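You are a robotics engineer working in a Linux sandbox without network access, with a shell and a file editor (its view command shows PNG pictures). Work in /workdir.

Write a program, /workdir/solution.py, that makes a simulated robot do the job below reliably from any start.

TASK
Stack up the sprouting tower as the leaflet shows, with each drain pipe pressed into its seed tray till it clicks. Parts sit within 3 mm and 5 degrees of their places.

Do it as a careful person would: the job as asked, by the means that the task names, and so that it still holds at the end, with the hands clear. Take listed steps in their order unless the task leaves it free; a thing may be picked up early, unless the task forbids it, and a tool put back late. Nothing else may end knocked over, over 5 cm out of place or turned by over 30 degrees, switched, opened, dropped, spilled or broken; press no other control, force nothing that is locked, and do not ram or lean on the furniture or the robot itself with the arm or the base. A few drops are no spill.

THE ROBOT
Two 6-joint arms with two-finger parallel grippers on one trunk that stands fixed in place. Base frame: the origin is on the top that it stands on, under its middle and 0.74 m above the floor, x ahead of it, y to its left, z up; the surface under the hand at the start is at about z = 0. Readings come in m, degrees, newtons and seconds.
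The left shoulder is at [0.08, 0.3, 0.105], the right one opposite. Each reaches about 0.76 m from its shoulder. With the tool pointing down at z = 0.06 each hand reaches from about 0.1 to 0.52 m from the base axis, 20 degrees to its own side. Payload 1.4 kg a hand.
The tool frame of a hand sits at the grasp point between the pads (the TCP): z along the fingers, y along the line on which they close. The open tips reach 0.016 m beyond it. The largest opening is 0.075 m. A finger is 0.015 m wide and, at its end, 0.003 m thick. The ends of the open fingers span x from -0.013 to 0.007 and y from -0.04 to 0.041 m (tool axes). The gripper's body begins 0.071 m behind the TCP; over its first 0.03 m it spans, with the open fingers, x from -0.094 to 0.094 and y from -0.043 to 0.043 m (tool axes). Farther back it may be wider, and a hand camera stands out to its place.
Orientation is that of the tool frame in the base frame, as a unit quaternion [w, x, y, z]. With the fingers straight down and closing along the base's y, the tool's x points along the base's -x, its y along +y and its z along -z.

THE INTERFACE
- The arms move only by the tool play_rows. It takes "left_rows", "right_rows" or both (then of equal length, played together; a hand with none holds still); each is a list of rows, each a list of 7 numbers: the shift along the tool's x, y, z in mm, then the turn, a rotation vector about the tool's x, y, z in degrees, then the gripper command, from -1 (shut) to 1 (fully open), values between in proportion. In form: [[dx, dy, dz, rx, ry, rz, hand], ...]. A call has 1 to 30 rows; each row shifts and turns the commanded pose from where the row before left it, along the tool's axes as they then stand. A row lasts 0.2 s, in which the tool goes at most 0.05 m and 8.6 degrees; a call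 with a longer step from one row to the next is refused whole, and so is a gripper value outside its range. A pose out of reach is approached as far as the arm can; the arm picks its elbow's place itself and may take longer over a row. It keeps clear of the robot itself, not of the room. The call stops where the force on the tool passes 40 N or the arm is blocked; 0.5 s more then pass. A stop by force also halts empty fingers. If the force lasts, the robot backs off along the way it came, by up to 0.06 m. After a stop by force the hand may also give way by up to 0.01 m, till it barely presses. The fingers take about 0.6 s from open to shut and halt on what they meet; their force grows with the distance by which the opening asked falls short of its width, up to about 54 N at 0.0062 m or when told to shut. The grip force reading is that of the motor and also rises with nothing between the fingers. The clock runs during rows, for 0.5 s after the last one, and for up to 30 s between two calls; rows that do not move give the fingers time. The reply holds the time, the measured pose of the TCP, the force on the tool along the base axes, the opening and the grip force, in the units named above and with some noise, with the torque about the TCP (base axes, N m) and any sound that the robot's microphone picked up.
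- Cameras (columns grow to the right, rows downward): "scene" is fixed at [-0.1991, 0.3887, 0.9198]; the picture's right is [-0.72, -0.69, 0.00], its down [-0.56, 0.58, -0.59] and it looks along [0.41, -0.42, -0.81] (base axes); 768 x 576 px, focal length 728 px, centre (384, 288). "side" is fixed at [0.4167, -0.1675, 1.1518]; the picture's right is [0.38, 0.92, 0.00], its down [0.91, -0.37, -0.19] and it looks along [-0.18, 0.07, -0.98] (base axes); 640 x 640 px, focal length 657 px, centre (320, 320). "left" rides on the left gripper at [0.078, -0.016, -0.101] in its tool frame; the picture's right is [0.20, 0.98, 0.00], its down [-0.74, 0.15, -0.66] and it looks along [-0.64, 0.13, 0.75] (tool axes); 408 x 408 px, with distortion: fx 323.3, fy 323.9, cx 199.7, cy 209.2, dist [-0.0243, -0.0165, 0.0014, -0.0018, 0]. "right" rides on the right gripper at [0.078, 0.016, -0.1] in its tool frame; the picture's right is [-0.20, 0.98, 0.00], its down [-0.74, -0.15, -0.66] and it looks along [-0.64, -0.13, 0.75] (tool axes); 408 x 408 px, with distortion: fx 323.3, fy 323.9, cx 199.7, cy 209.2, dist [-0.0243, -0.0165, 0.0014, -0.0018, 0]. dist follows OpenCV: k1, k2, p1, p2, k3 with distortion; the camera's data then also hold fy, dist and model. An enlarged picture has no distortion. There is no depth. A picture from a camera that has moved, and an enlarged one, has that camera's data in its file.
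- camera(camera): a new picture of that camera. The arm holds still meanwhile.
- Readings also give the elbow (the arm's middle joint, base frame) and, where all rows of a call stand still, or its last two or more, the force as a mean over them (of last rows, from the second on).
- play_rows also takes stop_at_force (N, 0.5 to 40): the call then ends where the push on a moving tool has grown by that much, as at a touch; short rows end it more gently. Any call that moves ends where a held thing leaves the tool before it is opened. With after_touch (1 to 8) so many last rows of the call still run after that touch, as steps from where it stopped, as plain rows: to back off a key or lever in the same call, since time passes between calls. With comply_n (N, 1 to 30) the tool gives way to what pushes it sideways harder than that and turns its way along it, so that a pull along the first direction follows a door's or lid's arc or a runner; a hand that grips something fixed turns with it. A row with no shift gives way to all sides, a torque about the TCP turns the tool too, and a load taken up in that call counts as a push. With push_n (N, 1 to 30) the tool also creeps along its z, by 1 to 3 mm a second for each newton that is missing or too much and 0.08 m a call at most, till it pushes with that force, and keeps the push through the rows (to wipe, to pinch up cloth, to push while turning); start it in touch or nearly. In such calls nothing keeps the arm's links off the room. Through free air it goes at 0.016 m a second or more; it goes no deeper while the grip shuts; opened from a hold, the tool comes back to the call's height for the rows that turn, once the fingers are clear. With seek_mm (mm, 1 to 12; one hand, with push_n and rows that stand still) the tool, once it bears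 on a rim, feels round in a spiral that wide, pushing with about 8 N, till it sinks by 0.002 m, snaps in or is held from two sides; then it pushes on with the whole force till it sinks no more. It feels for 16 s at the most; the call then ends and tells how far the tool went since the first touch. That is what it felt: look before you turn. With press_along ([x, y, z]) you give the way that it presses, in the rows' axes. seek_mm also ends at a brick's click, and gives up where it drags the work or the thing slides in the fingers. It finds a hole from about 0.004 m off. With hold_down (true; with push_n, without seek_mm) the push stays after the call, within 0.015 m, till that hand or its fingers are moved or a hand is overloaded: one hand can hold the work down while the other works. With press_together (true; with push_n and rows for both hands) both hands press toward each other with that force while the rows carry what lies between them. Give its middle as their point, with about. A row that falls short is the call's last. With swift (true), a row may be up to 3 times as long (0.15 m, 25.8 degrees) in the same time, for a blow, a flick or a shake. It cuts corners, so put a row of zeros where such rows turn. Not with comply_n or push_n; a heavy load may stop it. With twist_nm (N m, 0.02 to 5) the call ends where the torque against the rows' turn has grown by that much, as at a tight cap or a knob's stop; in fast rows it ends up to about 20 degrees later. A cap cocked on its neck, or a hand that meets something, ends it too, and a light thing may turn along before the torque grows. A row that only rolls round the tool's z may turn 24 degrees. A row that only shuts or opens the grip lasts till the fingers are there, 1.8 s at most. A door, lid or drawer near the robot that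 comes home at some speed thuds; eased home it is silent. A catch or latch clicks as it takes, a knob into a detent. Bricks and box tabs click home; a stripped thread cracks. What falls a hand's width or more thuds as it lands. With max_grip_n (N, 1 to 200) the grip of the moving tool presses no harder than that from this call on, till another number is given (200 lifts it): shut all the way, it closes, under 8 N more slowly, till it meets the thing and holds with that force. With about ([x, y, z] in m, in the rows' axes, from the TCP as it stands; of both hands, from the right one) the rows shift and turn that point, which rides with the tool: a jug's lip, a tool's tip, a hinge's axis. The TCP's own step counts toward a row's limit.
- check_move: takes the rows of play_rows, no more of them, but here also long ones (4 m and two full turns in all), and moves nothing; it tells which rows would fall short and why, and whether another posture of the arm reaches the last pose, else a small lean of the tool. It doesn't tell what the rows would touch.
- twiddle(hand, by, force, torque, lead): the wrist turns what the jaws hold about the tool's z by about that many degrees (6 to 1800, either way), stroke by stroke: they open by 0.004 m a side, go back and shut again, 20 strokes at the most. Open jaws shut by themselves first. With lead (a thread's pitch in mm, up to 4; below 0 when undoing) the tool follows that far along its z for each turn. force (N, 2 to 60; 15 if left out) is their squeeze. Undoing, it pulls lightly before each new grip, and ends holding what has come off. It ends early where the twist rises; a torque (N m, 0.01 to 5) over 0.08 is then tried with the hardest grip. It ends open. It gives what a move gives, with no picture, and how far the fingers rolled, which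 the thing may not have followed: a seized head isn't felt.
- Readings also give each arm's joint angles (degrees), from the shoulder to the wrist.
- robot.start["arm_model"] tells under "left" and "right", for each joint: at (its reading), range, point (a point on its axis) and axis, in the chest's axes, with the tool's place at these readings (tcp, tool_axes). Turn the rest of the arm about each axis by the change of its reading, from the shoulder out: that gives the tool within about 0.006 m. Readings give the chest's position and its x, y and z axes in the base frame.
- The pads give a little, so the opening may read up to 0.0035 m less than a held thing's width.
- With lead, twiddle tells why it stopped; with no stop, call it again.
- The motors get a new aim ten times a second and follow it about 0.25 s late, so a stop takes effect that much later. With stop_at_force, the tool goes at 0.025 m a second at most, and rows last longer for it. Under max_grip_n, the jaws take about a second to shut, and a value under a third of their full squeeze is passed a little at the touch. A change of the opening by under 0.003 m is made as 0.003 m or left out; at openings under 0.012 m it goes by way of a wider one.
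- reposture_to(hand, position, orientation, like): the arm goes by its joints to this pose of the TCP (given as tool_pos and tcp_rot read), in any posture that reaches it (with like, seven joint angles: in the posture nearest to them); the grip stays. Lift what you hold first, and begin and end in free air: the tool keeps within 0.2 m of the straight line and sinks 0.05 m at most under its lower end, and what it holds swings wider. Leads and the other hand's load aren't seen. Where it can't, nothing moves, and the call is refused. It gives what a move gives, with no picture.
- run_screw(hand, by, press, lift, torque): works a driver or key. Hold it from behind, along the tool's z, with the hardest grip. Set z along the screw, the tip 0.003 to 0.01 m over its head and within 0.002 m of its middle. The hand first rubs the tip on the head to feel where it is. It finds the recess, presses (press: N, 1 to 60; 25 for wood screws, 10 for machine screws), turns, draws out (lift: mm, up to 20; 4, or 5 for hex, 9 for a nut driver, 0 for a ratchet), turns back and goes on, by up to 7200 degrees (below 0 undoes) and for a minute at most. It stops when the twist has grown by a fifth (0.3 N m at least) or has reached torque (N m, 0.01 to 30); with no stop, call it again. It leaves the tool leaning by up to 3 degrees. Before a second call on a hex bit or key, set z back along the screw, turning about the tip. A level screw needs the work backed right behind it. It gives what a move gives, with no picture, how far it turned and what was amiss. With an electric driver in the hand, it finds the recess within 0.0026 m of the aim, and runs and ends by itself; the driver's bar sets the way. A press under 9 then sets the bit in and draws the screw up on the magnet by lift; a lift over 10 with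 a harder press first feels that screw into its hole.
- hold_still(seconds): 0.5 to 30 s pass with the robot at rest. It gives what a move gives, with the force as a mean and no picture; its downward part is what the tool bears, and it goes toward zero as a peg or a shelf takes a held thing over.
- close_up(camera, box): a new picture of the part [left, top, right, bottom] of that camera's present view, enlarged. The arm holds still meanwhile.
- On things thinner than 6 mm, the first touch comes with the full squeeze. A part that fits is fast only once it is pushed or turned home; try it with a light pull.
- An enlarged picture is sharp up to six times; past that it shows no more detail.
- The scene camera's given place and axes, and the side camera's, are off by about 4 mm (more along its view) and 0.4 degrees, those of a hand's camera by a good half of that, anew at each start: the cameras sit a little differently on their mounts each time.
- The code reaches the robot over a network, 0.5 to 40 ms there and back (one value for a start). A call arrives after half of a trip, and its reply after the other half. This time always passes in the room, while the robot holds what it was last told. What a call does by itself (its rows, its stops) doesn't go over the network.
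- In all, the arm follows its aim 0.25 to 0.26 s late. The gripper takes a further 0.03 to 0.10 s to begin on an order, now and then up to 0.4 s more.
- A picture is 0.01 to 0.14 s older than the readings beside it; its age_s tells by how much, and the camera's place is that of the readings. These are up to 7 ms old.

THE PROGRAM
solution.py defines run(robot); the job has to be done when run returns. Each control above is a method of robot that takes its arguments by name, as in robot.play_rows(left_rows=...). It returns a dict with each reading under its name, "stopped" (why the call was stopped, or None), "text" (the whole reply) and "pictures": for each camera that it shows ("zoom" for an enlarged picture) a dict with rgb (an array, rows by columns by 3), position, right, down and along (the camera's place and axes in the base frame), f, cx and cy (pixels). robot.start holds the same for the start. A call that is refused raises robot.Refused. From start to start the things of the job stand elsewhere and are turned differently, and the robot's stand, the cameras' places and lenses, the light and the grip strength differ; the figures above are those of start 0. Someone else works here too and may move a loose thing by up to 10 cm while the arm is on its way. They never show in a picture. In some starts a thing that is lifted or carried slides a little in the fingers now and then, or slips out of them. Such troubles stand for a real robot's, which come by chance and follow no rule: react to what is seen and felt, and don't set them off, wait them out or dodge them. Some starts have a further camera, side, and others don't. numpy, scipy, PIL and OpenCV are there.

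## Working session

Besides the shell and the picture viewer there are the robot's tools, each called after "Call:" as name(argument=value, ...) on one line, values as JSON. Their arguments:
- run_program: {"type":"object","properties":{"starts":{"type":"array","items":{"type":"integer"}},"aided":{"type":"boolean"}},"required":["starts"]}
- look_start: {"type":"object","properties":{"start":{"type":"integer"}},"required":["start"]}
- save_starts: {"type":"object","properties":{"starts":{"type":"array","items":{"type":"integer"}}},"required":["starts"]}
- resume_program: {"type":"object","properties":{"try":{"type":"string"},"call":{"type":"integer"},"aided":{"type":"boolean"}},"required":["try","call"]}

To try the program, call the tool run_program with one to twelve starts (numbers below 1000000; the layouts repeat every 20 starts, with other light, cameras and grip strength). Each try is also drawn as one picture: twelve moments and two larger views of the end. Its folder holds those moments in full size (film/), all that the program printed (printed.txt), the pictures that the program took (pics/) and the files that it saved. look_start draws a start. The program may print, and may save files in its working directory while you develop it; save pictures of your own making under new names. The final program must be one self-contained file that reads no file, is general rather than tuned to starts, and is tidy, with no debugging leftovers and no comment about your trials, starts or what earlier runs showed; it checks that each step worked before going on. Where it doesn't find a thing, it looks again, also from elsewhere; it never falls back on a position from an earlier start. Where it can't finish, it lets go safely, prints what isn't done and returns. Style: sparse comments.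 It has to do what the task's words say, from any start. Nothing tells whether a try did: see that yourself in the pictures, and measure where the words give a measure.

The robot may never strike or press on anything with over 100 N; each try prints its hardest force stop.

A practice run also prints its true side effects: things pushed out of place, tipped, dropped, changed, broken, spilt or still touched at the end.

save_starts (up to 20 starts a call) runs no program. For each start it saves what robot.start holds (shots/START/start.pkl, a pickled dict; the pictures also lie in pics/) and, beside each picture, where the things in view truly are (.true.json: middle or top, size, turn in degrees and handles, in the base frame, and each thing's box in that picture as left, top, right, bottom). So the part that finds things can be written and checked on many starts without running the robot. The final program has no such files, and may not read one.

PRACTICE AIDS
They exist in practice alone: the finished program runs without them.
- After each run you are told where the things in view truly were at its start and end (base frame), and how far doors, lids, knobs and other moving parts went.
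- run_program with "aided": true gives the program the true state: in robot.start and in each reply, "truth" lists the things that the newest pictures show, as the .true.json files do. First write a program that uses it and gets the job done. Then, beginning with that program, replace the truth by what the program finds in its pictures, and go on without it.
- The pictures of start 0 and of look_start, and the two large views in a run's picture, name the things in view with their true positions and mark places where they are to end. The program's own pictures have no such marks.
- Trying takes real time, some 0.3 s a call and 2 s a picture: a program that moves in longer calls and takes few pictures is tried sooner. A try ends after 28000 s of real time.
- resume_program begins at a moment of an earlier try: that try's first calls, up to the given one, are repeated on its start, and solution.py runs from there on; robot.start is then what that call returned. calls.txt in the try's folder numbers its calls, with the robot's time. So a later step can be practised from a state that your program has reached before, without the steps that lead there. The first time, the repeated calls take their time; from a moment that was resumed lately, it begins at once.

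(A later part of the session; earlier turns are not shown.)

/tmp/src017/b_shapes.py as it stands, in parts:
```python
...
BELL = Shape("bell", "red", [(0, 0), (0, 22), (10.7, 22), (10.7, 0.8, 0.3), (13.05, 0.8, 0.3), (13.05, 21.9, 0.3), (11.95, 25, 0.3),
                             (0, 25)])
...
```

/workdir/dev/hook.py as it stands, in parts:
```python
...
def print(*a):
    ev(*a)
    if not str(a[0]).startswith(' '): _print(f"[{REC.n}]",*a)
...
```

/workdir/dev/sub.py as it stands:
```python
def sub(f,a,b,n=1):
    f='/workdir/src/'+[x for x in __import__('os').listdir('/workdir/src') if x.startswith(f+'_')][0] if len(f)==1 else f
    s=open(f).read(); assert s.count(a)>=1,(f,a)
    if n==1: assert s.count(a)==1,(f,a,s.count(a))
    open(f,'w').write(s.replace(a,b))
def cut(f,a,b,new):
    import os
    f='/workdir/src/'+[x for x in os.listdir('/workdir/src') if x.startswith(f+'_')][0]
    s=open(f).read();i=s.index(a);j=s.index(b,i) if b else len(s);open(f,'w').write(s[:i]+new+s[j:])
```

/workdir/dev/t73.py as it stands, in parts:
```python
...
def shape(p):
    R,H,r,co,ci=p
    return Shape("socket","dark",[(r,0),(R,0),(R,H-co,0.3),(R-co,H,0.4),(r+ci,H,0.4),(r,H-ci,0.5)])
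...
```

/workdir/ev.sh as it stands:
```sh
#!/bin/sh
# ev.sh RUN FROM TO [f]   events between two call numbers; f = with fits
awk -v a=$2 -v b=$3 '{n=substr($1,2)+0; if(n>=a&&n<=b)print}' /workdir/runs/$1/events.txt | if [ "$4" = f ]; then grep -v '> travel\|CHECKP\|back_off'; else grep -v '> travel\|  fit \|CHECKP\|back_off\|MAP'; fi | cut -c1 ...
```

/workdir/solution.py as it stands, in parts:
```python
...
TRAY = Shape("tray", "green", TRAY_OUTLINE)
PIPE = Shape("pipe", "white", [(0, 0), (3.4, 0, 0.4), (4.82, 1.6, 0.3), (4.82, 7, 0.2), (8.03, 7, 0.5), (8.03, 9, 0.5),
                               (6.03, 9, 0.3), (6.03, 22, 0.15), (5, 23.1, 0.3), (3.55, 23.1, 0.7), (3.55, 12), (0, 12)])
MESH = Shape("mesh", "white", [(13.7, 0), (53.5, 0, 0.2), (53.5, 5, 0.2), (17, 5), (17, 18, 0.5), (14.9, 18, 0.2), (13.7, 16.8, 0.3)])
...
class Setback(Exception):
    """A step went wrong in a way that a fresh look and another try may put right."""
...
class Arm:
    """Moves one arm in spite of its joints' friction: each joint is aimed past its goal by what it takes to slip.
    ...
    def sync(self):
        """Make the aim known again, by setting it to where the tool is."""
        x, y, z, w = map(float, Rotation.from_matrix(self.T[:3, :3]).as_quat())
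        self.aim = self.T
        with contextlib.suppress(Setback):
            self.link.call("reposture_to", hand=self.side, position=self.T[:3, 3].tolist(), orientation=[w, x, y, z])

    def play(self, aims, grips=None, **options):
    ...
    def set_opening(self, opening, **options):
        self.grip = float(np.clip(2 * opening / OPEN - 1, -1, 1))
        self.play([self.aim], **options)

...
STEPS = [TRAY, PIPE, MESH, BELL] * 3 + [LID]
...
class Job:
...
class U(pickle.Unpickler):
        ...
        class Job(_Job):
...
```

View /tmp/m.png

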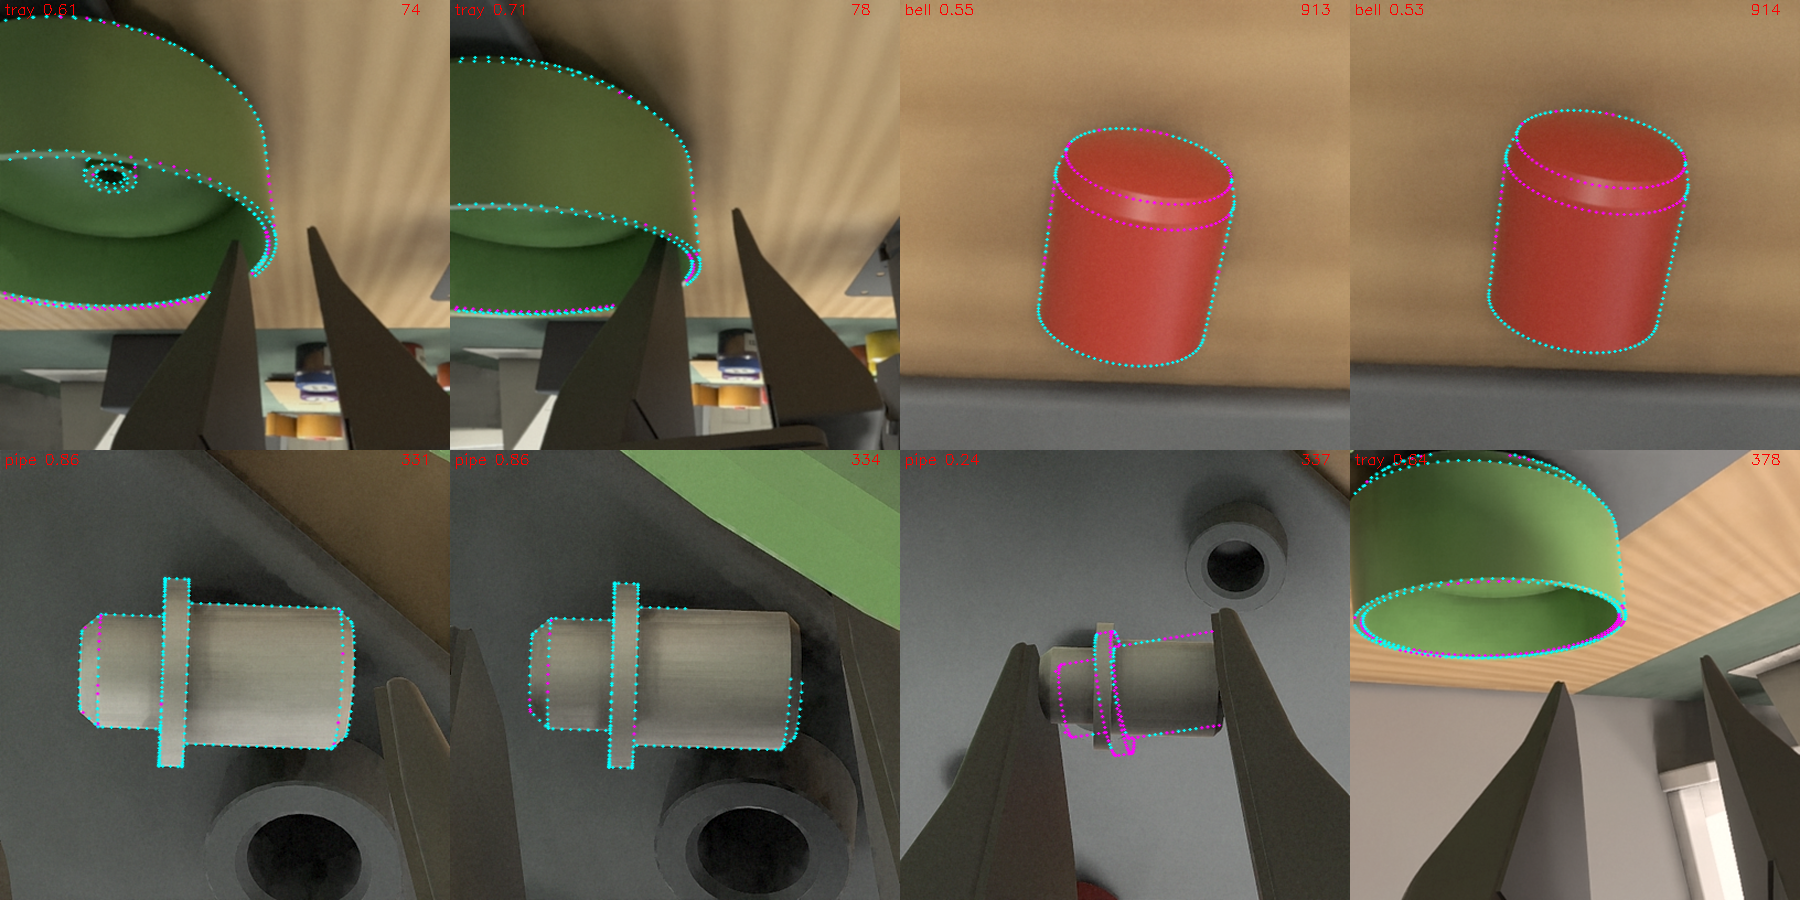

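```bash
cd /workdir && cat > /tmp/e3.py <<'EOF'
import sys
sys.path.insert(0,'/workdir/dev')
from sub import sub, cut
sub('h','''> (0.012 if lift else 0.005):''','''> (0.012 if lift else 0.005 if small else 0.008):''')
sub('h','''if seen.score > 0.58 and seen.seen > 80:''','''if seen.score > (0.53 if shape is BELL else 0.58) and seen.seen > 80:''')
EOF
python3 /tmp/e3.py; grep -h -o "arm stopped: .*" runs/*/events.txt | cut -c1-120 | sort | uniq -c; grep -l "arm stopped: [^o]" runs/*/events.txt; sed -n 36,136p dev/hook.py
```

```text
      1 arm stopped: out of reach
      1 arm stopped: stopped in row 10 (right hand): the arm was blocked; the commanded pose is now the measured one
      1 arm stopped: stopped in row 11 (right hand): the arm was blocked (forearm on something outside); the commanded pose is n
      2 arm stopped: stopped in row 12 (right hand): the arm was blocked (forearm on something outside); the commanded pose is n
      2 arm stopped: stopped in row 13 (right hand): the arm was blocked (forearm on something outside); the commanded pose is n
      1 arm stopped: stopped in row 14 (right hand): the arm was blocked (forearm on something outside); the commanded pose is n
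      1 arm stopped: stopped in row 17 (right hand): the arm was blocked (forearm on something outside); the commanded pose is n
      1 arm stopped: stopped in row 6 (right hand): the arm was blocked (forearm on something outside); the commanded pose is no
      3 arm stopped: stopped in row 7 (right hand): the arm was blocked (forearm on something outside); the commanded pose is no
      2 arm stopped: stopped in row 7 (right hand): the arm was blocked; the commanded pose is now the measured one
      1 arm stopped: stopped in row 8 (right hand): the force on the tool passed its limit at 40 N (the readings are from after 
      1 arm stopped: stopped in row 9 (right hand): the arm was blocked (forearm on something outside); the commanded pose is no
runs/011_start21/events.txt
runs/018_start42/events.txt
                LOG.append(dict(n=s.n,call=name,args=k,r={a:b for a,b in r.items() if a!='pictures'}))
                for l in r['text'].split('\n'):
                    if 'sound' in l.lower() or 'hear' in l.lower(): ev('SOUND',l)
                if r.get('stopped'): ev('STOP',r['stopped'])
            return r
        return call
def overlay(view,b,others,plain):
    im=np.ascontiguousarray(view.rgb[:,:,::-1]).astype(np.uint8)
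    e=Edges(b,[view],others,3,300,plain)
    if e.n:
        like=(e.strength*np.exp(-0.5*(e.at/0.8)**2)).max(1)
        for u,l in zip(e.uv,like): cv2.circle(im,(int(u[0]*16-8),int(u[1]*16-8)),14,(255,0,255) if l<0.3 else (255,255,0),-1,cv2.LINE_AA,4)
    cv2.putText(im,f"{view.n} {b.shape.name} {b.score:.2f} n{b.seen}",(4,14),0,0.5,(0,255,255),1)
    return im
_fit=fit; _vinit=View.__init__; PENDING={}
def vinit(s,*a,**k): _vinit(s,*a,**k); s.n=REC.n
View.__init__=vinit
def flush():
    for (n,name),(v,b,o,p) in PENDING.items(): cv2.imwrite(f'fit/{n:04d}_{name}.jpg',overlay(v,b,o,p))
    PENDING.clear()
VIEWS={};FITS=[]
def fit(guess,views,shift,tilt,others=(),plain=False,count=260):
    b=_fit(guess,views,shift,tilt,others,plain,count)
    if PENDING and all(k[0]<views[0].n for k in PENDING): flush()
    if callable(others): others=others(b)
    f=sys._getframe(1);chain=[]
    while f and len(chain)<9: chain.append(f.f_code.co_name);f=f.f_back
    caller=[c for c in chain if c not in ('track','<genexpr>','<listcomp>','within','refind','likeliest')][0]
    if caller not in ('forget_moved','register'):
        many=caller=='identify' or 'refind' in chain or '<genexpr>' in chain
        for v in views:
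            key=(v.n,b.shape.name)
            if key not in PENDING or not many or b.support>PENDING[key][1].support: PENDING[key]=(v,b,list(others),plain)
        if caller!='identify' and 'refind' not in chain:
            for v in views: VIEWS[v.n]=(v.T,v.hiders)
            FITS.append(dict(n=[v.n for v in views],caller=caller,guess=guess,shift=shift,tilt=tilt,others=list(others),plain=plain,out=b))
            ev(f"     fit {caller} {b.shape.name} {b.score:.2f} n{b.seen} d{b.doubt*1e3:.2f} moved {np.round((b.middle-guess.middle)*1e3,1)} {angle(b.axis,guess.axis):.1f}")
    return b
_refind=refind
def refind(body,view,others=(),bulk=None):
    b=_refind(body,view,others,bulk);VIEWS[view.n]=(view.T,view.hiders)
    FITS.append(dict(n=[view.n],caller='refind',guess=body,others=list(others(b) if callable(others) else others),bulk=bulk and bulk.name,out=b))
    ev(f"     fit refind {b.shape.name} {b.score:.2f} n{b.seen} moved {np.round((b.middle-body.middle)*1e3,1)} {angle(b.axis,body.axis):.1f}")
    return b
_fit_stack=fit_stack
def fit_stack(bodies,views,others):
    B,sup=_fit_stack(bodies,views,others)
    for v in views: VIEWS[v.n]=(v.T,v.hiders)
    for b in B:
        b=Body(b.shape,b.T);b.score=sup/200
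        FITS.append(dict(n=[v.n for v in views],caller='stack',guess=bodies[0],others=others(B[0])+[x for x in B if x.T is not b.T],out=b))
    return B,sup
def brief(x):
    if isinstance(x,Body): return f"{x.shape.name}@{np.round(x.middle,3)}/{angle(x.axis,UP):.0f},{bearing(x.axis):.0f}"
    if isinstance(x,Shape): return x.name
    if isinstance(x,Arm): return x.side
    if isinstance(x,Camera): return x.name
    if isinstance(x,Hold): return f"hold{HOLDS[x.body.shape].index(x)}"
    if isinstance(x,(list,tuple)): return '('+' '.join(brief(v) for v in x[:16])+')'
    if isinstance(x,np.ndarray): return str(np.round(x[:3,3],3) if x.shape==(4,4) else np.round(x,3))
    return str(x)[:20]
def traced(cls,name,args=2):
    f=getattr(cls,name)
    def g(s,*a,**k):
        t=time.process_time(); ev('>',name,*[brief(x) for x in a[:args]]); r=f(s,*a,**k)
        if r is not None or time.process_time()-t>3: ev('<',name,brief(r),f'cpu {time.process_time()-t:.1f}')
        return r
    setattr(cls,name,g)
for _n in ('calibrate','survey','choose','sight','close_in','meeting','hand_over','place','back_off','travel','post','set_down','fetch','resting_place','examine','search_tower','vantage'):
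    if hasattr(Job,_n): traced(Job,_n)
SHAPES={s.name:s for s in (BASIN,TRAY,PIPE,MESH,BELL,LID,SOCKET,HUB,*STACKS)}
class P(pickle.Pickler):
    def persistent_id(s,o):
        if isinstance(o,Rec): return ('robot',)
        if isinstance(o,Shape): return ('shape',o.name)
        if isinstance(o,Hold): return ('hold',o.body.shape.name,HOLDS[o.body.shape].index(o))
        if isinstance(o,type) and o.__name__ in ('Job','Room','Arm','Camera','Body','Convex','Link'): return ('class',o.__name__)
class U(pickle.Unpickler):
    def persistent_load(s,p):
        return REC if p[0]=='robot' else SHAPES[p[1]] if p[0]=='shape' else globals()[p[1]] if p[0]=='class' else HOLDS[SHAPES[p[1]]][p[2]]
def checkpoint(name):
    f=getattr(Job,name)
    def g(job,*a):
        if name=='add': ev('MAP',brief(job.room.loose),'TOWER',brief(job.room.tower[:1]),len(job.room.tower),'offsets',job.left.offset,job.right.offset)
        for c in job.cameras+[x.camera for x in job.arms]: c.lens['rgb']=np.zeros(c.lens['rgb'].shape[:2]+(0,),np.uint8)
        P(open(f'state/{REC.n}.pkl','wb')).dump(job); ev('CHECKPOINT',name,REC.n); return f(job,*a)
    setattr(Job,name,g)
for _n in ('add','hand_over','place'): checkpoint(_n)
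_run=run; _Job=Job
def run(robot):
    global REC,Job
    REC=Rec(robot); os.makedirs('fit',exist_ok=True); os.makedirs('state',exist_ok=True)
    if robot.start.get('time_s',0)>0:
        src,n=open('/workdir/resume.txt').read().split(); REC.n=int(n)
        job=U(open(f'/workdir/runs/{src}/state/{n}.pkl','rb')).load(); job.prepare=lambda:None; del STEPS[:len(job.room.tower)-1]
        class Job(_Job):
            def __new__(c,robot): return job
        _Job.prepare=lambda s:True; del job.prepare
    try: _run(REC)
    finally:
        flush(); P(open('fits.pkl','wb')).dump((VIEWS,FITS)); pickle.dump(LOG,open('log.pkl','wb')); _print('cpu',round(time.process_time()))
```

```bash
cd /workdir && grep -h "STOP " runs/*/events.txt | grep -v "blocked\|passed its limit" | cut -c1-220 | head; grep -rl "left the tool\|slipped\|leaves the tool\|has left" runs/*/*.txt | head; grep -h "SOUND" runs/01[5-9]*/events.txt runs/02*/events.txt | sed 's/.*SOUND//' | sed 's/[0-9.]\+/N/g' | sort | uniq -c | sort -rn | head
```

```text
[719 753s] STOP stopped in row 10 (right hand): the held thing left the tool; the commanded pose is now the measured one
runs/017_start26/events.txt
runs/017_start26/printed.txt
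     95  heard: snap
      1  heard: thud, thud
```

```bash
cd /workdir && W=200 ./ev.sh 017_start26 700 745 | head -50; python3 - <<'EOF'
import pickle
L=pickle.load(open('/workdir/runs/017_start26/log.pkl','rb'))
for e in L:
    if 716<=e['n']<=721: print(e['n'],e['call'],len(e['args'].get('right_rows',[])),e['r']['right_tool_pos'],e['r']['right_grip_width'],e['r'].get('heard'),e['r']['stopped'])
EOF
```

```text
[701 717s] > hand_over right
[701 717s] > meeting right left
[701 717s] < meeting ([ 73.031 -34.665 140.684  -3.595 -11.411  28.984] hold9 [-0.017  0.004  0.026]) cpu 0.2
[707 726s] the pipe can't be seen in the other hand; trying again
[707 726s] > survey (basin) <function Job.add.<l
[709 726s] > hand_over right
[709 726s] > meeting right left
[709 726s] < meeting ([ 60.649 -31.479 157.991 -43.992   0.414   7.062] hold9 [-0.017  0.004  0.027]) cpu 0.2
[715 734s] the pipe can't be seen in the other hand; trying again
[715 734s] Not done: the pipe
[719 753s]     TRUE pipe@[ 0.494 -0.512  0.018]/60
[719 753s] SOUND heard: thud, thud
[719 753s] STOP stopped in row 10 (right hand): the held thing left the tool; the commanded pose is now the measured one
[720 754s]     TRUE pipe@[ 0.508 -0.55   0.008]/99
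716 play_rows 0 [0.2416, 0.0121, 0.2199] 0.0145 None None
717 play_rows 0 [0.2417, 0.0119, 0.2194] 0.0145 None None
718 play_rows 24 [0.4406, -0.2649, 0.2999] 0.0145 None None
719 play_rows 23 [0.2917, -0.4953, 0.2017] 0.0 thud, thud stopped in row 10 (right hand): the held thing left the tool; the commanded pose is now the measured one
720 reposture_to 0 [0.2917, -0.4953, 0.2017] 0.0 None None
```

```bash
cd /workdir && cat > dev/drop.py <<'EOF'
# forced drops (development only)
_rng=np.random.default_rng(os.getpid());PLAN={'mode':None}
del STEPS[8:]
_add=Job.add
def add(job,shape):
    p={PIPE:0.8,BELL:0.8,MESH:0.45,TRAY:0.3}[shape]
    PLAN['mode']=_rng.choice(['lift','way','tower'] if shape.small else ['lift','tower','lift']) if _rng.random()<p else None
    return _add(job,shape)
Job.add=add
def drop(arm,mode):
    if PLAN['mode']==mode and arm.held is not None:
        PLAN['mode']=None;name=arm.held.shape.name
        arm.set_opening(arm.hold.opening+0.006);arm.play([arm.aim]*3);arm.set_opening(0);arm.sync()
        raise Setback(f'forced drop of {name} ({mode})')
_withdraw=Job.withdraw
def withdraw(job,arm,shift):
    if PLAN['mode']=='lift' and arm.held is not None: _withdraw(job,arm,shift*0.5);drop(arm,'lift')
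    _withdraw(job,arm,shift)
Job.withdraw=withdraw
_sweep=Arm.sweep
def sweep(arm,corners):
    if PLAN['mode']=='way' and arm.held is not None: _sweep(arm,[corners[0],corners[0]+0.4*(corners[1]-corners[0])]);drop(arm,'way')
    _sweep(arm,corners)
Arm.sweep=sweep
_seat=Job.sight_seat
def sight_seat(job,arm,base,first):
    if not first: drop(arm,'tower')
    return _seat(job,arm,base,first)
Job.sight_seat=sight_seat
_watch=Job.watch
def watch(job,spotter,arm,*a):
    if arm.exit is not None: drop(arm,'tower')
    return _watch(job,spotter,arm,*a)
Job.watch=watch
EOF
cat build.sh; sh build.sh; cat dev/drop.py >> solution.py; python3 -c "import solution"
```

```text
cd /workdir; if [ "$1" = final ]; then cat src/*.py > solution.py; else cat src/*.py dev/hook.py > solution.py; fi; python3 -m py_compile solution.py
```

Call:
run_program(starts=[97,90,86,83,84,72,73,74], aided=true)

```text
start 97: the program ran to its end; ended at 1090 s after 1182 calls; force stops 0; side effects: none; picture: runs/021_start97/film.png
truly, at the start (base frame, m): sprouter basin middle [0.242, -0.172, 0.023], turned 127.0 degrees; seed tray middle [0.231, 0.178, 0.029], turned -56.0 degrees; seed mesh middle [0.437, -0.353, 0.017], turned -90.0 degrees; siphon bell middle [0.275, 0.038, 0.022], turned 69.0 degrees; seed tray middle [0.437, 0.137, 0.032], turned -90.0 degrees; seed mesh middle [0.482, -0.564, 0.017], turned -133.0 degrees; siphon bell middle [0.204, 0.048, 0.013], turned -98.0 degrees; seed tray middle [0.437, -0.007, 0.032], turned -90.0 degrees; seed mesh middle [0.293, -0.497, 0.017], turned -90.0 degrees; siphon bell middle [0.272, -0.045, 0.022], turned -122.0 degrees; sprouter lid middle [0.233, -0.341, 0.024], turned -1.0 degrees; drain pipe middle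 [0.32, 0.037, 0.022], turned -90.0 degrees; drain pipe middle [0.323, 0.014, 0.015], turned -115.0 degrees; drain pipe middle [0.354, -0.062, 0.015], turned -85.0 degrees; sprouting tower mesh board middle [0.365, -0.425, 0.004], turned -90.0 degrees; label feeder middle [0.326, 0.49, 0.038], turned -90.0 degrees
truly, at the end (base frame, m): sprouter basin middle [0.243, -0.171, 0.023], turned 127.0 degrees; seed tray middle [0.231, 0.178, 0.029], turned -56.0 degrees; seed mesh middle [0.402, -0.174, 0.009], turned -30.0 degrees; siphon bell middle [0.275, 0.038, 0.022], turned 69.0 degrees; seed tray middle [0.243, -0.171, 0.062], turned -119.0 degrees; seed mesh middle [0.482, -0.564, 0.017], turned -134.0 degrees; siphon bell middle [0.204, 0.048, 0.013], turned -98.0 degrees; seed tray middle [0.437, -0.007, 0.032], turned -90.0 degrees; seed mesh middle [0.243, -0.171, 0.059], turned -20.0 degrees; siphon bell middle [0.272, -0.045, 0.022], turned -122.0 degrees; sprouter lid middle [0.233, -0.341, 0.024], turned -1.0 degrees; drain pipe middle [0.243, -0.171, 0.059], turned -170.0 degrees; drain pipe middle [0.323, 0.014, 0.015], turned -115.0 degrees; drain pipe middle [0.354, -0.062, 0.015], turned -85.0 degrees; sprouting tower mesh board middle [0.365, -0.425, 0.004], turned -90.0 degrees; address label middle [0.3, 0.49, 0.075], turned -90.0 degrees
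[56] Setback: the tray has gone from its place
[206] Setback: forced drop of mesh (tower)
[371] Setback: the mesh did not go down to its seat
[378] Setback: the tower is not where it was
[385] Setback: the tower is not where it was
[548] Setback: the mesh did not go down to its seat
[672] Setback: the mesh did not go down to its seat
[679] Setback: the tower is not where it was
[715] Setback: the tower is not where it was
[866] Setback: the mesh did not go down to its seat
[873] Setback: the tower is not where it was
[911] Setback: the tower is not where it was
[1041] Setback: the mesh did not go down to its seat
[1175] Setback: the mesh did not go down to its seat
[1175] Not done: mesh, bell, tray, pipe, mesh, bell
cpu 65

start 90: the program ran to its end; ended at 2211 s after 2518 calls; force stops 0; side effects: none; picture: runs/021_start90/film.png
truly, at the start (base frame, m): sprouter basin middle [0.321, -0.118, 0.023], turned 58.0 degrees; seed tray middle [0.232, 0.251, 0.029], turned -159.0 degrees; seed mesh middle [0.437, -0.303, 0.017], turned -90.0 degrees; siphon bell middle [0.276, 0.11, 0.022], turned -133.0 degrees; seed tray middle [0.492, 0.23, 0.029], turned 133.0 degrees; seed mesh middle [0.488, -0.491, 0.017], turned 162.0 degrees; siphon bell middle [0.26, 0.043, 0.022], turned -90.0 degrees; seed tray middle [0.437, 0.043, 0.032], turned -90.0 degrees; seed mesh middle [0.283, -0.504, 0.017], turned 38.0 degrees; siphon bell middle [0.26, -0.001, 0.022], turned -90.0 degrees; sprouter lid middle [0.245, -0.335, 0.024], turned 60.0 degrees; drain pipe middle [0.295, 0.058, 0.015], turned -121.0 degrees; drain pipe middle [0.339, 0.045, 0.015], turned -38.0 degrees; drain pipe middle [0.219, 0.156, 0.012], turned 172.0 degrees; sprouting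 tower mesh board middle [0.365, -0.375, 0.004], turned -90.0 degrees; sprouting tower tray board middle [0.365, 0.115, 0.009], turned -90.0 degrees
truly, at the end (base frame, m): sprouter basin middle [0.322, -0.118, 0.023], turned 58.0 degrees; seed tray middle [0.321, -0.119, 0.062], turned 175.0 degrees; seed mesh middle [0.318, -0.12, 0.099], turned -44.0 degrees; siphon bell middle [0.276, 0.11, 0.022], turned -133.0 degrees; seed tray middle [0.492, 0.23, 0.029], turned 133.0 degrees; seed mesh middle [0.372, -0.324, 0.017], turned -143.0 degrees; siphon bell middle [0.26, 0.043, 0.022], turned -90.0 degrees; seed tray middle [0.32, -0.119, 0.102], turned -69.0 degrees; seed mesh middle [0.321, -0.118, 0.059], turned 119.0 degrees; siphon bell middle [0.321, -0.119, 0.064], turned -99.0 degrees; sprouter lid middle [0.245, -0.335, 0.024], turned 59.0 degrees; drain pipe middle [0.32, -0.119, 0.099], turned 75.0 degrees; drain pipe middle [0.339, 0.045, 0.015], turned -38.0 degrees; drain pipe middle [0.321, -0.119, 0.059], turned -90.0 degrees; pepper relish jar middle [0.097, 0.535, 0.022], turned -99.0 degrees; berry jam jar middle [0.179, 0.535, 0.022], turned -81.0 degrees
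[57] Setback: the pipe lies otherwise than thought
[396] Setback: forced drop of tray (lift)
[505] Setback: forced drop of pipe (tower)
[524] Setback: the pipe lies otherwise than thought
[605] Setback: forced drop of mesh (tower)
[791] Setback: the mesh did not go down to its seat
[982] Setback: the mesh did not go down to its seat
[1097] Setback: the mesh did not go down to its seat
[1244] Setback: the mesh did not go down to its seat
[1367] Setback: the mesh did not go down to its seat
[1501] Setback: the mesh did not go down to its seat
[1696] Setback: the mesh did not go down to its seat
[1841] Setback: the mesh did not go down to its seat
[2012] Setback: the mesh did not go down to its seat
[2175] Setback: the mesh did not go down to its seat
[2328] Setback: the mesh did not go down to its seat
[2511] Setback: the mesh did not go down to its seat
[2511] Not done: mesh, bell
cpu 117

start 86: the program ran to its end; ended at 2242 s after 2562 calls; force stops 0; side effects: none; picture: runs/021_start86/film.png
truly, at the start (base frame, m): sprouter basin middle [0.295, -0.127, 0.023], turned -82.0 degrees; seed tray middle [0.299, 0.228, 0.032], turned -111.0 degrees; seed mesh middle [0.437, -0.303, 0.017], turned -90.0 degrees; siphon bell middle [0.239, 0.092, 0.022], turned -157.0 degrees; seed tray middle [0.496, 0.225, 0.029], turned 162.0 degrees; seed mesh middle [0.477, -0.459, 0.017], turned 145.0 degrees; siphon bell middle [0.26, 0.043, 0.022], turned -90.0 degrees; seed tray middle [0.437, 0.043, 0.032], turned -90.0 degrees; seed mesh middle [0.278, -0.513, 0.017], turned -47.0 degrees; siphon bell middle [0.26, -0.001, 0.022], turned -90.0 degrees; sprouter lid middle [0.283, -0.344, 0.024], turned -106.0 degrees; drain pipe middle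 [0.32, 0.087, 0.022], turned -90.0 degrees; drain pipe middle [0.32, 0.043, 0.022], turned -90.0 degrees; drain pipe middle [0.351, -0.009, 0.015], turned -32.0 degrees; sprouting tower mesh board middle [0.365, -0.375, 0.004], turned -90.0 degrees; sprouting tower tray board middle [0.365, 0.115, 0.009], turned -90.0 degrees
truly, at the end (base frame, m): sprouter basin middle [0.294, -0.126, 0.023], turned -83.0 degrees; seed tray middle [0.293, -0.125, 0.062], turned -141.0 degrees; seed mesh middle [0.293, -0.125, 0.059], turned -50.0 degrees; siphon bell middle [0.239, 0.092, 0.022], turned -157.0 degrees; seed tray middle [0.496, 0.225, 0.029], turned 162.0 degrees; seed mesh middle [0.146, 0.101, 0.009], turned -123.0 degrees; siphon bell middle [0.26, 0.043, 0.022], turned -90.0 degrees; seed tray middle [0.292, -0.126, 0.102], turned -122.0 degrees; seed mesh middle [0.281, -0.52, 0.016], turned -47.0 degrees; siphon bell middle [0.293, -0.125, 0.064], turned -121.0 degrees; sprouter lid middle [0.283, -0.344, 0.024], turned -106.0 degrees; drain pipe middle [0.255, -0.1, 0.098], turned -41.0 degrees; drain pipe middle [0.293, -0.125, 0.059], turned 178.0 degrees; drain pipe middle [0.292, -0.126, 0.099], turned -135.0 degrees; pepper relish jar middle [0.097, 0.535, 0.022], turned -99.0 degrees; berry jam jar middle [0.179, 0.535, 0.022], turned -81.0 degrees
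[129] Setback: forced drop of pipe (way)
[439] Setback: forced drop of pipe (tower)
[617] Setback: forced drop of mesh (lift)
[806] Setback: the mesh did not go down to its seat
[917] Setback: the mesh did not go down to its seat
[1062] Setback: the mesh did not go down to its seat
[1244] Setback: the mesh did not go down to its seat
[1379] Setback: the mesh did not go down to its seat
[1536] Setback: the mesh did not go down to its seat
[1727] Setback: the mesh did not go down to its seat
[1886] Setback: the mesh did not go down to its seat
[2041] Setback: the mesh did not go down to its seat
[2232] Setback: the mesh did not go down to its seat
[2386] Setback: the mesh did not go down to its seat
[2553] Setback: the mesh did not go down to its seat
[2553] Not done: mesh, bell
[2559] Setback: the right arm stopped: out of reach
cpu 116

start 83: the program ran to its end; ended at 2774 s after 2990 calls; force stops 0; side effects: none; picture: runs/021_start83/film.png
truly, at the start (base frame, m): sprouter basin middle [0.282, -0.119, 0.023], turned -101.0 degrees; seed tray middle [0.314, 0.204, 0.032], turned -178.0 degrees; seed mesh middle [0.437, -0.303, 0.017], turned -90.0 degrees; siphon bell middle [0.26, 0.087, 0.022], turned -90.0 degrees; seed tray middle [0.477, 0.237, 0.03], turned -8.0 degrees; seed mesh middle [0.454, -0.462, 0.017], turned 86.0 degrees; siphon bell middle [0.26, 0.043, 0.022], turned -90.0 degrees; seed tray middle [0.437, 0.043, 0.032], turned -90.0 degrees; seed mesh middle [0.261, -0.457, 0.017], turned 107.0 degrees; siphon bell middle [0.26, -0.001, 0.022], turned -90.0 degrees; sprouter lid middle [0.222, -0.303, 0.023], turned -163.0 degrees; drain pipe middle [0.32, 0.087, 0.022], turned -90.0 degrees; drain pipe middle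 [0.411, 0.139, 0.015], turned 32.0 degrees; drain pipe middle [0.355, -0.064, 0.008], turned 90.0 degrees; sprouting tower mesh board middle [0.365, -0.375, 0.004], turned -90.0 degrees; sprouting tower tray board middle [0.365, 0.115, 0.009], turned -90.0 degrees
truly, at the end (base frame, m): sprouter basin middle [0.286, -0.116, 0.023], turned -102.0 degrees; seed tray middle [0.287, -0.116, 0.062], turned 162.0 degrees; seed mesh middle [0.437, -0.303, 0.017], turned -90.0 degrees; siphon bell middle [0.145, -0.089, 0.014], turned -80.0 degrees; seed tray middle [0.477, 0.237, 0.03], turned -8.0 degrees; seed mesh middle [0.288, -0.115, 0.099], turned 147.0 degrees; siphon bell middle [0.287, -0.116, 0.064], turned -109.0 degrees; seed tray middle [0.287, -0.115, 0.102], turned -70.0 degrees; seed mesh middle [0.287, -0.115, 0.059], turned -154.0 degrees; siphon bell middle [0.288, -0.114, 0.104], turned -112.0 degrees; sprouter lid middle [0.221, -0.303, 0.023], turned -163.0 degrees; drain pipe middle [0.287, -0.115, 0.099], turned 65.0 degrees; drain pipe middle [0.411, 0.139, 0.015], turned 32.0 degrees; drain pipe middle [0.287, -0.116, 0.059], turned 93.0 degrees; sprouting tower mesh board middle [0.365, -0.375, 0.004], turned -90.0 degrees
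[167] Setback: forced drop of pipe (tower)
[193] Setback: no way to get at a pipe
[510] Setback: the mesh did not go down to its seat
[670] Setback: the mesh did not go down to its seat
[805] Setback: the mesh did not go down to its seat
[1024] Setback: the mesh did not go down to its seat
[1172] Setback: the mesh did not go down to its seat
[1319] Setback: the mesh did not go down to its seat
[1486] Setback: the mesh did not go down to its seat
[1617] Setback: the mesh did not go down to its seat
[1746] Setback: the mesh did not go down to its seat
[1893] Setback: forced drop of bell (lift)
[2002] Setback: forced drop of tray (lift)
[2117] Setback: forced drop of pipe (tower)
[2231] Setback: forced drop of mesh (lift)
[2340] Setback: forced drop of bell (tower)
[2413] Setback: the bell did not go down to its seat
[2455] Setback: the bell did not go down to its seat
[2504] Setback: the bell did not go down to its seat
[2580] Setback: the bell did not go down to its seat
[2622] Setback: the bell did not go down to its seat
[2662] Setback: the bell did not go down to its seat
[2737] Setback: the bell did not go down to its seat
[2779] Setback: the bell did not go down to its seat
[2821] Setback: the bell did not go down to its seat
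[2901] Setback: the bell did not go down to its seat
[2941] Setback: the bell did not go down to its seat
[2982] Setback: the bell did not go down to its seat
[2982] Not done: bell
cpu 173

start 84: the program ran to its end; ended at 1608 s after 1743 calls; force stops 0; side effects: none; picture: runs/021_start84/film.png
truly, at the start (base frame, m): sprouter basin middle [0.318, -0.132, 0.023], turned -29.0 degrees; seed tray middle [0.306, 0.222, 0.032], turned -174.0 degrees; seed mesh middle [0.397, -0.296, 0.017], turned -88.0 degrees; siphon bell middle [0.26, 0.087, 0.022], turned -90.0 degrees; seed tray middle [0.49, 0.214, 0.03], turned -62.0 degrees; seed mesh middle [0.423, -0.475, 0.017], turned -58.0 degrees; siphon bell middle [0.26, 0.043, 0.022], turned -90.0 degrees; seed tray middle [0.437, 0.043, 0.032], turned -90.0 degrees; seed mesh middle [0.248, -0.514, 0.016], turned 83.0 degrees; siphon bell middle [0.26, -0.001, 0.022], turned -90.0 degrees; sprouter lid middle [0.236, -0.324, 0.024], turned -162.0 degrees; drain pipe middle [0.222, 0.051, 0.01], turned 151.0 degrees; drain pipe middle [0.335, 0.133, 0.015], turned 131.0 degrees; drain pipe middle [0.32, -0.001, 0.022], turned -90.0 degrees; sprouting tower mesh board middle [0.327, -0.37, 0.004], turned -88.0 degrees; sprouting tower tray board middle [0.365, 0.115, 0.009], turned -90.0 degrees
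truly, at the end (base frame, m): sprouter basin middle [0.327, -0.131, 0.023], turned -26.0 degrees; seed tray middle [0.326, -0.131, 0.062], turned 150.0 degrees; seed mesh middle [0.157, 0.096, 0.009], turned 7.0 degrees; siphon bell middle [0.26, 0.087, 0.022], turned -90.0 degrees; seed tray middle [0.49, 0.214, 0.03], turned -62.0 degrees; seed mesh middle [0.423, -0.475, 0.017], turned -58.0 degrees; siphon bell middle [0.26, 0.043, 0.022], turned -90.0 degrees; seed tray middle [0.437, 0.043, 0.032], turned -90.0 degrees; seed mesh middle [0.248, -0.514, 0.016], turned 83.0 degrees; siphon bell middle [0.26, -0.001, 0.022], turned -90.0 degrees; sprouter lid middle [0.236, -0.324, 0.024], turned -162.0 degrees; drain pipe middle [0.222, 0.051, 0.01], turned 149.0 degrees; drain pipe middle [0.326, -0.131, 0.059], turned -35.0 degrees; drain pipe middle [0.252, 0.214, 0.016], turned 9.0 degrees; sprouting tower mesh board middle [0.327, -0.37, 0.004], turned -88.0 degrees
[151] Setback: forced drop of pipe (tower)
[188] Setback: the pipe is not where it was
[320] Setback: the pipe is not where it was
[509] Setback: the mesh did not go down to its seat
[713] Setback: the mesh did not go down to its seat
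[762] Setback: the pipe is not where it was
[771] Setback: the pipe lies otherwise than thought
[967] Setback: the mesh did not go down to its seat
[974] Setback: the tower is not where it was
[1125] Setback: the mesh did not go down to its seat
[1317] Setback: the mesh did not go down to its seat
[1465] Setback: the mesh did not go down to its seat
[1639] Setback: the mesh did not go down to its seat
[1685] Setback: the fingers missed the pipe
[1736] Setback: the pipe can't be seen in the fingers
[1736] Not done: mesh, bell, tray, pipe, mesh, bell
[1736] Setback: no free path for the left arm
cpu 117

start 72: the program ran to its end; ended at 1558 s after 1507 calls; force stops 0; side effects: none; picture: runs/021_start72/film.png
truly, at the start (base frame, m): sprouter basin middle [0.301, -0.141, 0.023], turned -82.0 degrees; seed tray middle [0.236, 0.216, 0.03], turned -38.0 degrees; seed mesh middle [0.402, -0.302, 0.017], turned 152.0 degrees; siphon bell middle [0.242, 0.084, 0.022], turned -95.0 degrees; seed tray middle [0.479, 0.179, 0.031], turned -166.0 degrees; seed mesh middle [0.461, -0.5, 0.017], turned -66.0 degrees; siphon bell middle [0.238, 0.04, 0.022], turned -95.0 degrees; seed tray middle [0.414, 0.023, 0.032], turned -95.0 degrees; seed mesh middle [0.258, -0.52, 0.016], turned -157.0 degrees; siphon bell middle [0.234, -0.004, 0.022], turned -95.0 degrees; sprouter lid middle [0.251, -0.371, 0.024], turned 98.0 degrees; drain pipe middle [0.28, 0.058, 0.015], turned -139.0 degrees; drain pipe middle [0.374, 0.131, 0.015], turned -15.0 degrees; drain pipe middle [0.293, -0.009, 0.022], turned -95.0 degrees; sprouting tower mesh board middle [0.365, -0.375, 0.004], turned -90.0 degrees; sprouting tower tray board middle [0.349, 0.102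, 0.009], turned -95.0 degrees
truly, at the end (base frame, m): sprouter basin middle [0.303, -0.141, 0.023], turned -82.0 degrees; seed tray middle [0.303, -0.143, 0.102], turned -89.0 degrees; seed mesh middle [0.303, -0.141, 0.059], turned -177.0 degrees; siphon bell middle [0.303, -0.142, 0.104], turned -134.0 degrees; seed tray middle [0.48, 0.179, 0.031], turned -166.0 degrees; seed mesh middle [0.461, -0.5, 0.017], turned -66.0 degrees; siphon bell middle [0.302, -0.141, 0.064], turned -115.0 degrees; seed tray middle [0.303, -0.142, 0.062], turned -104.0 degrees; seed mesh middle [0.303, -0.143, 0.099], turned -69.0 degrees; siphon bell middle [0.175, -0.005, 0.014], turned -9.0 degrees; sprouter lid middle [0.251, -0.371, 0.024], turned 98.0 degrees; drain pipe middle [0.28, 0.058, 0.016], turned -140.0 degrees; drain pipe middle [0.303, -0.142, 0.059], turned 15.0 degrees; drain pipe middle [0.303, -0.143, 0.099], turned 50.0 degrees; berry jam jar middle [0.179, 0.535, 0.022], turned -81.0 degrees; address label middle [0.3, 0.54, 0.075], turned -90.0 degrees
[71] Setback: forced drop of tray (lift)
[174] Setback: forced drop of pipe (lift)
[392] Setback: forced drop of bell (way)
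[744] Setback: forced drop of bell (tower)
[763] Setback: the bell has gone from its place
[782] Setback: the bell has gone from its place
[834] Setback: the fingers did not get round the bell
[940] Setback: the bell did not go down to its seat
[999] Setback: the bell did not go down to its seat
[1047] Setback: the bell did not go down to its seat
[1111] Setback: the bell did not go down to its seat
[1185] Setback: the bell did not go down to its seat
[1271] Setback: the bell did not go down to its seat
[1321] Setback: the bell did not go down to its seat
[1402] Setback: the bell did not go down to its seat
[1450] Setback: the bell did not go down to its seat
[1499] Setback: the bell did not go down to its seat
[1499] Not done: bell
cpu 120

start 73: the program ran to its end; ended at 669 s after 654 calls; force stops 0; side effects: none; picture: runs/021_start73/film.png
truly, at the start (base frame, m): sprouter basin middle [0.349, -0.117, 0.023], turned -99.0 degrees; seed tray middle [0.305, 0.21, 0.032], turned 128.0 degrees; seed mesh middle [0.437, -0.303, 0.017], turned -90.0 degrees; siphon bell middle [0.258, 0.079, 0.022], turned -90.0 degrees; seed tray middle [0.473, 0.21, 0.031], turned 164.0 degrees; seed mesh middle [0.446, -0.499, 0.017], turned -22.0 degrees; siphon bell middle [0.249, 0.039, 0.022], turned -179.0 degrees; seed tray middle [0.436, 0.036, 0.032], turned -90.0 degrees; seed mesh middle [0.266, -0.503, 0.017], turned -135.0 degrees; siphon bell middle [0.259, -0.009, 0.022], turned -90.0 degrees; sprouter lid middle [0.259, -0.294, 0.024], turned 44.0 degrees; drain pipe middle [0.318, 0.079, 0.022], turned -90.0 degrees; drain pipe middle [0.354, 0.044, 0.015], turned -65.0 degrees; drain pipe middle [0.319, -0.009, 0.022], turned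 -90.0 degrees; sprouting tower mesh board middle [0.365, -0.375, 0.004], turned -90.0 degrees; sprouting tower tray board middle [0.363, 0.108, 0.009], turned -90.0 degrees
truly, at the end (base frame, m): sprouter basin middle [0.349, -0.117, 0.023], turned -99.0 degrees; seed tray middle [0.347, -0.117, 0.062], turned 108.0 degrees; seed mesh middle [0.439, -0.304, 0.017], turned -90.0 degrees; siphon bell middle [0.258, 0.079, 0.022], turned -90.0 degrees; seed tray middle [0.473, 0.21, 0.031], turned 164.0 degrees; seed mesh middle [0.348, -0.12, 0.099], turned 38.0 degrees; siphon bell middle [0.347, -0.117, 0.064], turned 150.0 degrees; seed tray middle [0.348, -0.118, 0.102], turned -78.0 degrees; seed mesh middle [0.348, -0.117, 0.059], turned -64.0 degrees; siphon bell middle [0.348, -0.119, 0.104], turned -108.0 degrees; sprouter lid middle [0.259, -0.294, 0.024], turned 44.0 degrees; drain pipe middle [0.348, -0.118, 0.099], turned -122.0 degrees; drain pipe middle [0.354, 0.044, 0.016], turned -65.0 degrees; drain pipe middle [0.347, -0.117, 0.059], turned -140.0 degrees; sprouting tower mesh board middle [0.365, -0.375, 0.004], turned -90.0 degrees
[279] Setback: forced drop of bell (lift)
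[487] Setback: forced drop of mesh (lift)
[583] Setback: forced drop of bell (lift)
cpu 60

start 74: the program ran to its end; ended at 1179 s after 1234 calls; force stops 0; side effects: none; picture: runs/021_start74/film.png
truly, at the start (base frame, m): sprouter basin middle [0.374, -0.069, 0.023], turned 148.0 degrees; seed tray middle [0.258, 0.243, 0.032], turned 89.0 degrees; seed mesh middle [0.437, -0.253, 0.017], turned -90.0 degrees; siphon bell middle [0.26, 0.137, 0.022], turned -90.0 degrees; seed tray middle [0.474, 0.265, 0.031], turned 59.0 degrees; seed mesh middle [0.495, -0.442, 0.017], turned -7.0 degrees; siphon bell middle [0.26, 0.093, 0.022], turned -90.0 degrees; seed tray middle [0.437, 0.093, 0.032], turned -90.0 degrees; seed mesh middle [0.262, -0.47, 0.016], turned -137.0 degrees; siphon bell middle [0.26, 0.049, 0.022], turned -90.0 degrees; sprouter lid middle [0.305, -0.243, 0.024], turned 99.0 degrees; drain pipe middle [0.297, 0.052, 0.015], turned -61.0 degrees; drain pipe middle [0.208, 0.15, 0.012], turned -161.0 degrees; drain pipe middle [0.353, 0.054, 0.015], turned 13.0 degrees; sprouting tower mesh board middle [0.365, -0.325, 0.004], turned -90.0 degrees; sprouting tower tray board middle [0.365, 0.165, 0.009], turned -90.0 degrees
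truly, at the end (base frame, m): sprouter basin middle [0.377, -0.067, 0.023], turned 148.0 degrees; seed tray middle [0.256, 0.238, 0.032], turned 91.0 degrees; seed mesh middle [0.377, -0.067, 0.059], turned -60.0 degrees; siphon bell middle [0.289, 0.146, 0.022], turned -87.0 degrees; seed tray middle [0.474, 0.265, 0.031], turned 59.0 degrees; seed mesh middle [0.495, -0.442, 0.017], turned -7.0 degrees; siphon bell middle [0.2, 0.03, 0.014], turned -28.0 degrees; seed tray middle [0.377, -0.067, 0.062], turned -93.0 degrees; seed mesh middle [0.262, -0.47, 0.016], turned -137.0 degrees; siphon bell middle [0.376, -0.067, 0.064], turned -96.0 degrees; sprouter lid middle [0.305, -0.243, 0.024], turned 99.0 degrees; drain pipe middle [0.297, 0.052, 0.015], turned -61.0 degrees; drain pipe middle [0.377, -0.067, 0.059], turned 170.0 degrees; drain pipe middle [0.275, 0.111, 0.016], turned 49.0 degrees; address label middle [0.3, 0.59, 0.075], turned -90.0 degrees; sprouting tower mesh board middle [0.365, -0.325, 0.004], turned -90.0 degrees
[61] Setback: forced drop of tray (lift)
[121] Setback: the tray does not sit right
[226] Setback: forced drop of pipe (way)
[465] Setback: forced drop of bell (tower)
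[541] Setback: the bell did not go down to its seat
[589] Setback: the bell did not go down to its seat
[649] Setback: the bell did not go down to its seat
[750] Setback: the bell did not go down to its seat
[801] Setback: the bell did not go down to its seat
[852] Setback: the bell did not go down to its seat
[941] Setback: the bell did not go down to its seat
[988] Setback: the bell did not go down to its seat
[1033] Setback: the bell did not go down to its seat
[1113] Setback: the bell did not go down to its seat
[1170] Setback: the bell did not go down to its seat
[1226] Setback: the bell did not go down to its seat
[1226] Not done: bell, tray, pipe, mesh, bell
cpu 98
```

```bash
cd /workdir && for a in "97 204 222" "90 603 620" "83 2338 2356" "72 742 790" "74 463 480" "86 437 455" "83 165 200" "84 149 192"; do set -- $a; echo "== $a"; W=130 ./ev.sh 021_start$1 $2 $3 | grep -v "survey\|> choose\|vantage \[" | head -14; done
```

```text
== 97 204 222
[206 240s] Setback: forced drop of mesh (tower)
[207 242s] > search_tower
[212 260s] < vantage right cpu 0.4
[216 260s] < choose (mesh@[ 0.442 -0.342  0.018]/1,-86 right hold2) cpu 0.1
[216 260s] > fetch mesh@[ 0.442 -0.342  0.018]/1,-86 right
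[219 265s] > sight right mesh@[ 0.436 -0.356  0.018]/1,-86
[220 265s] < sight mesh@[ 0.436 -0.356  0.015]/1,51 cpu 0.4
[221 266s] > close_in right mesh@[ 0.436 -0.356  0.015]/1,51
== 90 603 620
[605 697s] Setback: forced drop of mesh (tower)
[606 700s] > search_tower
[611 717s] < vantage right cpu 0.3
[616 717s] < choose (mesh@[ 0.475 -0.471  0.017]/1,-65 right hold3) cpu 0.1
[616 717s] > fetch mesh@[ 0.475 -0.471  0.017]/1,-65 right
[619 725s] > sight right mesh@[ 0.49  -0.493  0.017]/1,-65
[620 725s] < sight mesh@[ 0.49  -0.494  0.018]/1,-138 cpu 0.4
== 83 2338 2356
[2340 2183s] Setback: forced drop of bell (tower)
[2341 2185s] > search_tower
[2346 2203s] < vantage right cpu 0.4
[2349 2203s] < choose (bell@[0.264 0.087 0.02 ]/0,146 right hold2) cpu 0.2
[2349 2203s] > fetch bell@[0.264 0.087 0.02 ]/0,146 right
[2352 2208s] > sight right bell@[0.262 0.084 0.02 ]/0,146
[2354 2208s] < sight bell@[0.261 0.084 0.024]/0,-23 cpu 0.8
[2355 2210s] > close_in right bell@[0.261 0.084 0.024]/0,-23
== 72 742 790
[744 823s] Setback: forced drop of bell (tower)
[745 825s] > search_tower
[750 843s] < vantage right cpu 0.4
[753 843s] < choose (bell@[ 0.244 -0.041  0.013]/89,-96 left hold14) cpu 0.1
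[753 843s] > fetch bell@[ 0.244 -0.041  0.013]/89,-96 left
[759 862s] > sight left bell@[ 0.25  -0.025  0.013]/89,-96
[763 862s] Setback: the bell has gone from its place
[763 862s] > search_tower
[768 884s] < vantage right cpu 0.4
[772 884s] < choose (bell@[ 0.244 -0.041  0.013]/89,-96 left hold14) cpu 0.1
[772 884s] > fetch bell@[ 0.244 -0.041  0.013]/89,-96 left
[778 904s] > sight left bell@[ 0.247 -0.024  0.013]/89,-96
[782 904s] Setback: the bell has gone from its place
[782 904s] > search_tower
== 74 463 480
[465 492s] Setback: forced drop of bell (tower)
[466 495s] > search_tower
[471 513s] < vantage right cpu 0.5
[474 513s] < choose (bell@[0.261 0.098 0.021]/1,135 right hold2) cpu 0.3
[474 513s] > fetch bell@[0.261 0.098 0.021]/1,135 right
[477 519s] > sight right bell@[0.258 0.123 0.021]/1,135
[479 519s] < sight bell@[0.255 0.123 0.029]/6,-120 cpu 0.9
== 86 437 455
[439 491s] Setback: forced drop of pipe (tower)
[440 494s] > search_tower
[445 511s] < vantage right cpu 0.4
[451 511s] < choose (pipe@[ 0.351 -0.015  0.016]/99,29 right hold21) cpu 0.4
[451 511s] > fetch pipe@[ 0.351 -0.015  0.016]/99,29 right
[454 518s] > sight right pipe@[ 0.353 -0.01   0.016]/99,29
== 83 165 200
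[167 209s] Setback: forced drop of pipe (tower)
[168 211s] > search_tower
[173 230s] < vantage right cpu 0.4
[177 230s] > examine pipe@[ 0.265 -0.159  0.058]/99,153
[185 257s] < vantage left cpu 0.5
[193 257s] < examine None cpu 4.2
[193 257s] Setback: no way to get at a pipe
[193 257s] > search_tower
[198 281s] < vantage right cpu 0.5
== 84 149 192
[151 192s] Setback: forced drop of pipe (tower)
[152 195s] > search_tower
[157 212s] < vantage right cpu 0.4
[161 212s] < choose (pipe@[ 0.354 -0.118  0.059]/99,67 left hold16) cpu 0.3
[161 212s] > fetch pipe@[ 0.354 -0.118  0.059]/99,67 left
[167 236s] > sight left pipe@[ 0.354 -0.118  0.059]/99,67
[170 236s] < sight pipe@[ 0.35  -0.128  0.063]/100,60 cpu 1.7
[172 239s] > close_in left pipe@[ 0.35  -0.128  0.063]/100,60
[186 252s]     TRUE tray(0,-1,62/0)
[188 252s] Setback: the pipe is not where it was
[191 255s] < choose (pipe@[0.337 0.133 0.016]/99,70 left hold17) cpu 0.3
[191 255s] > fetch pipe@[0.337 0.133 0.016]/99,70 left
```

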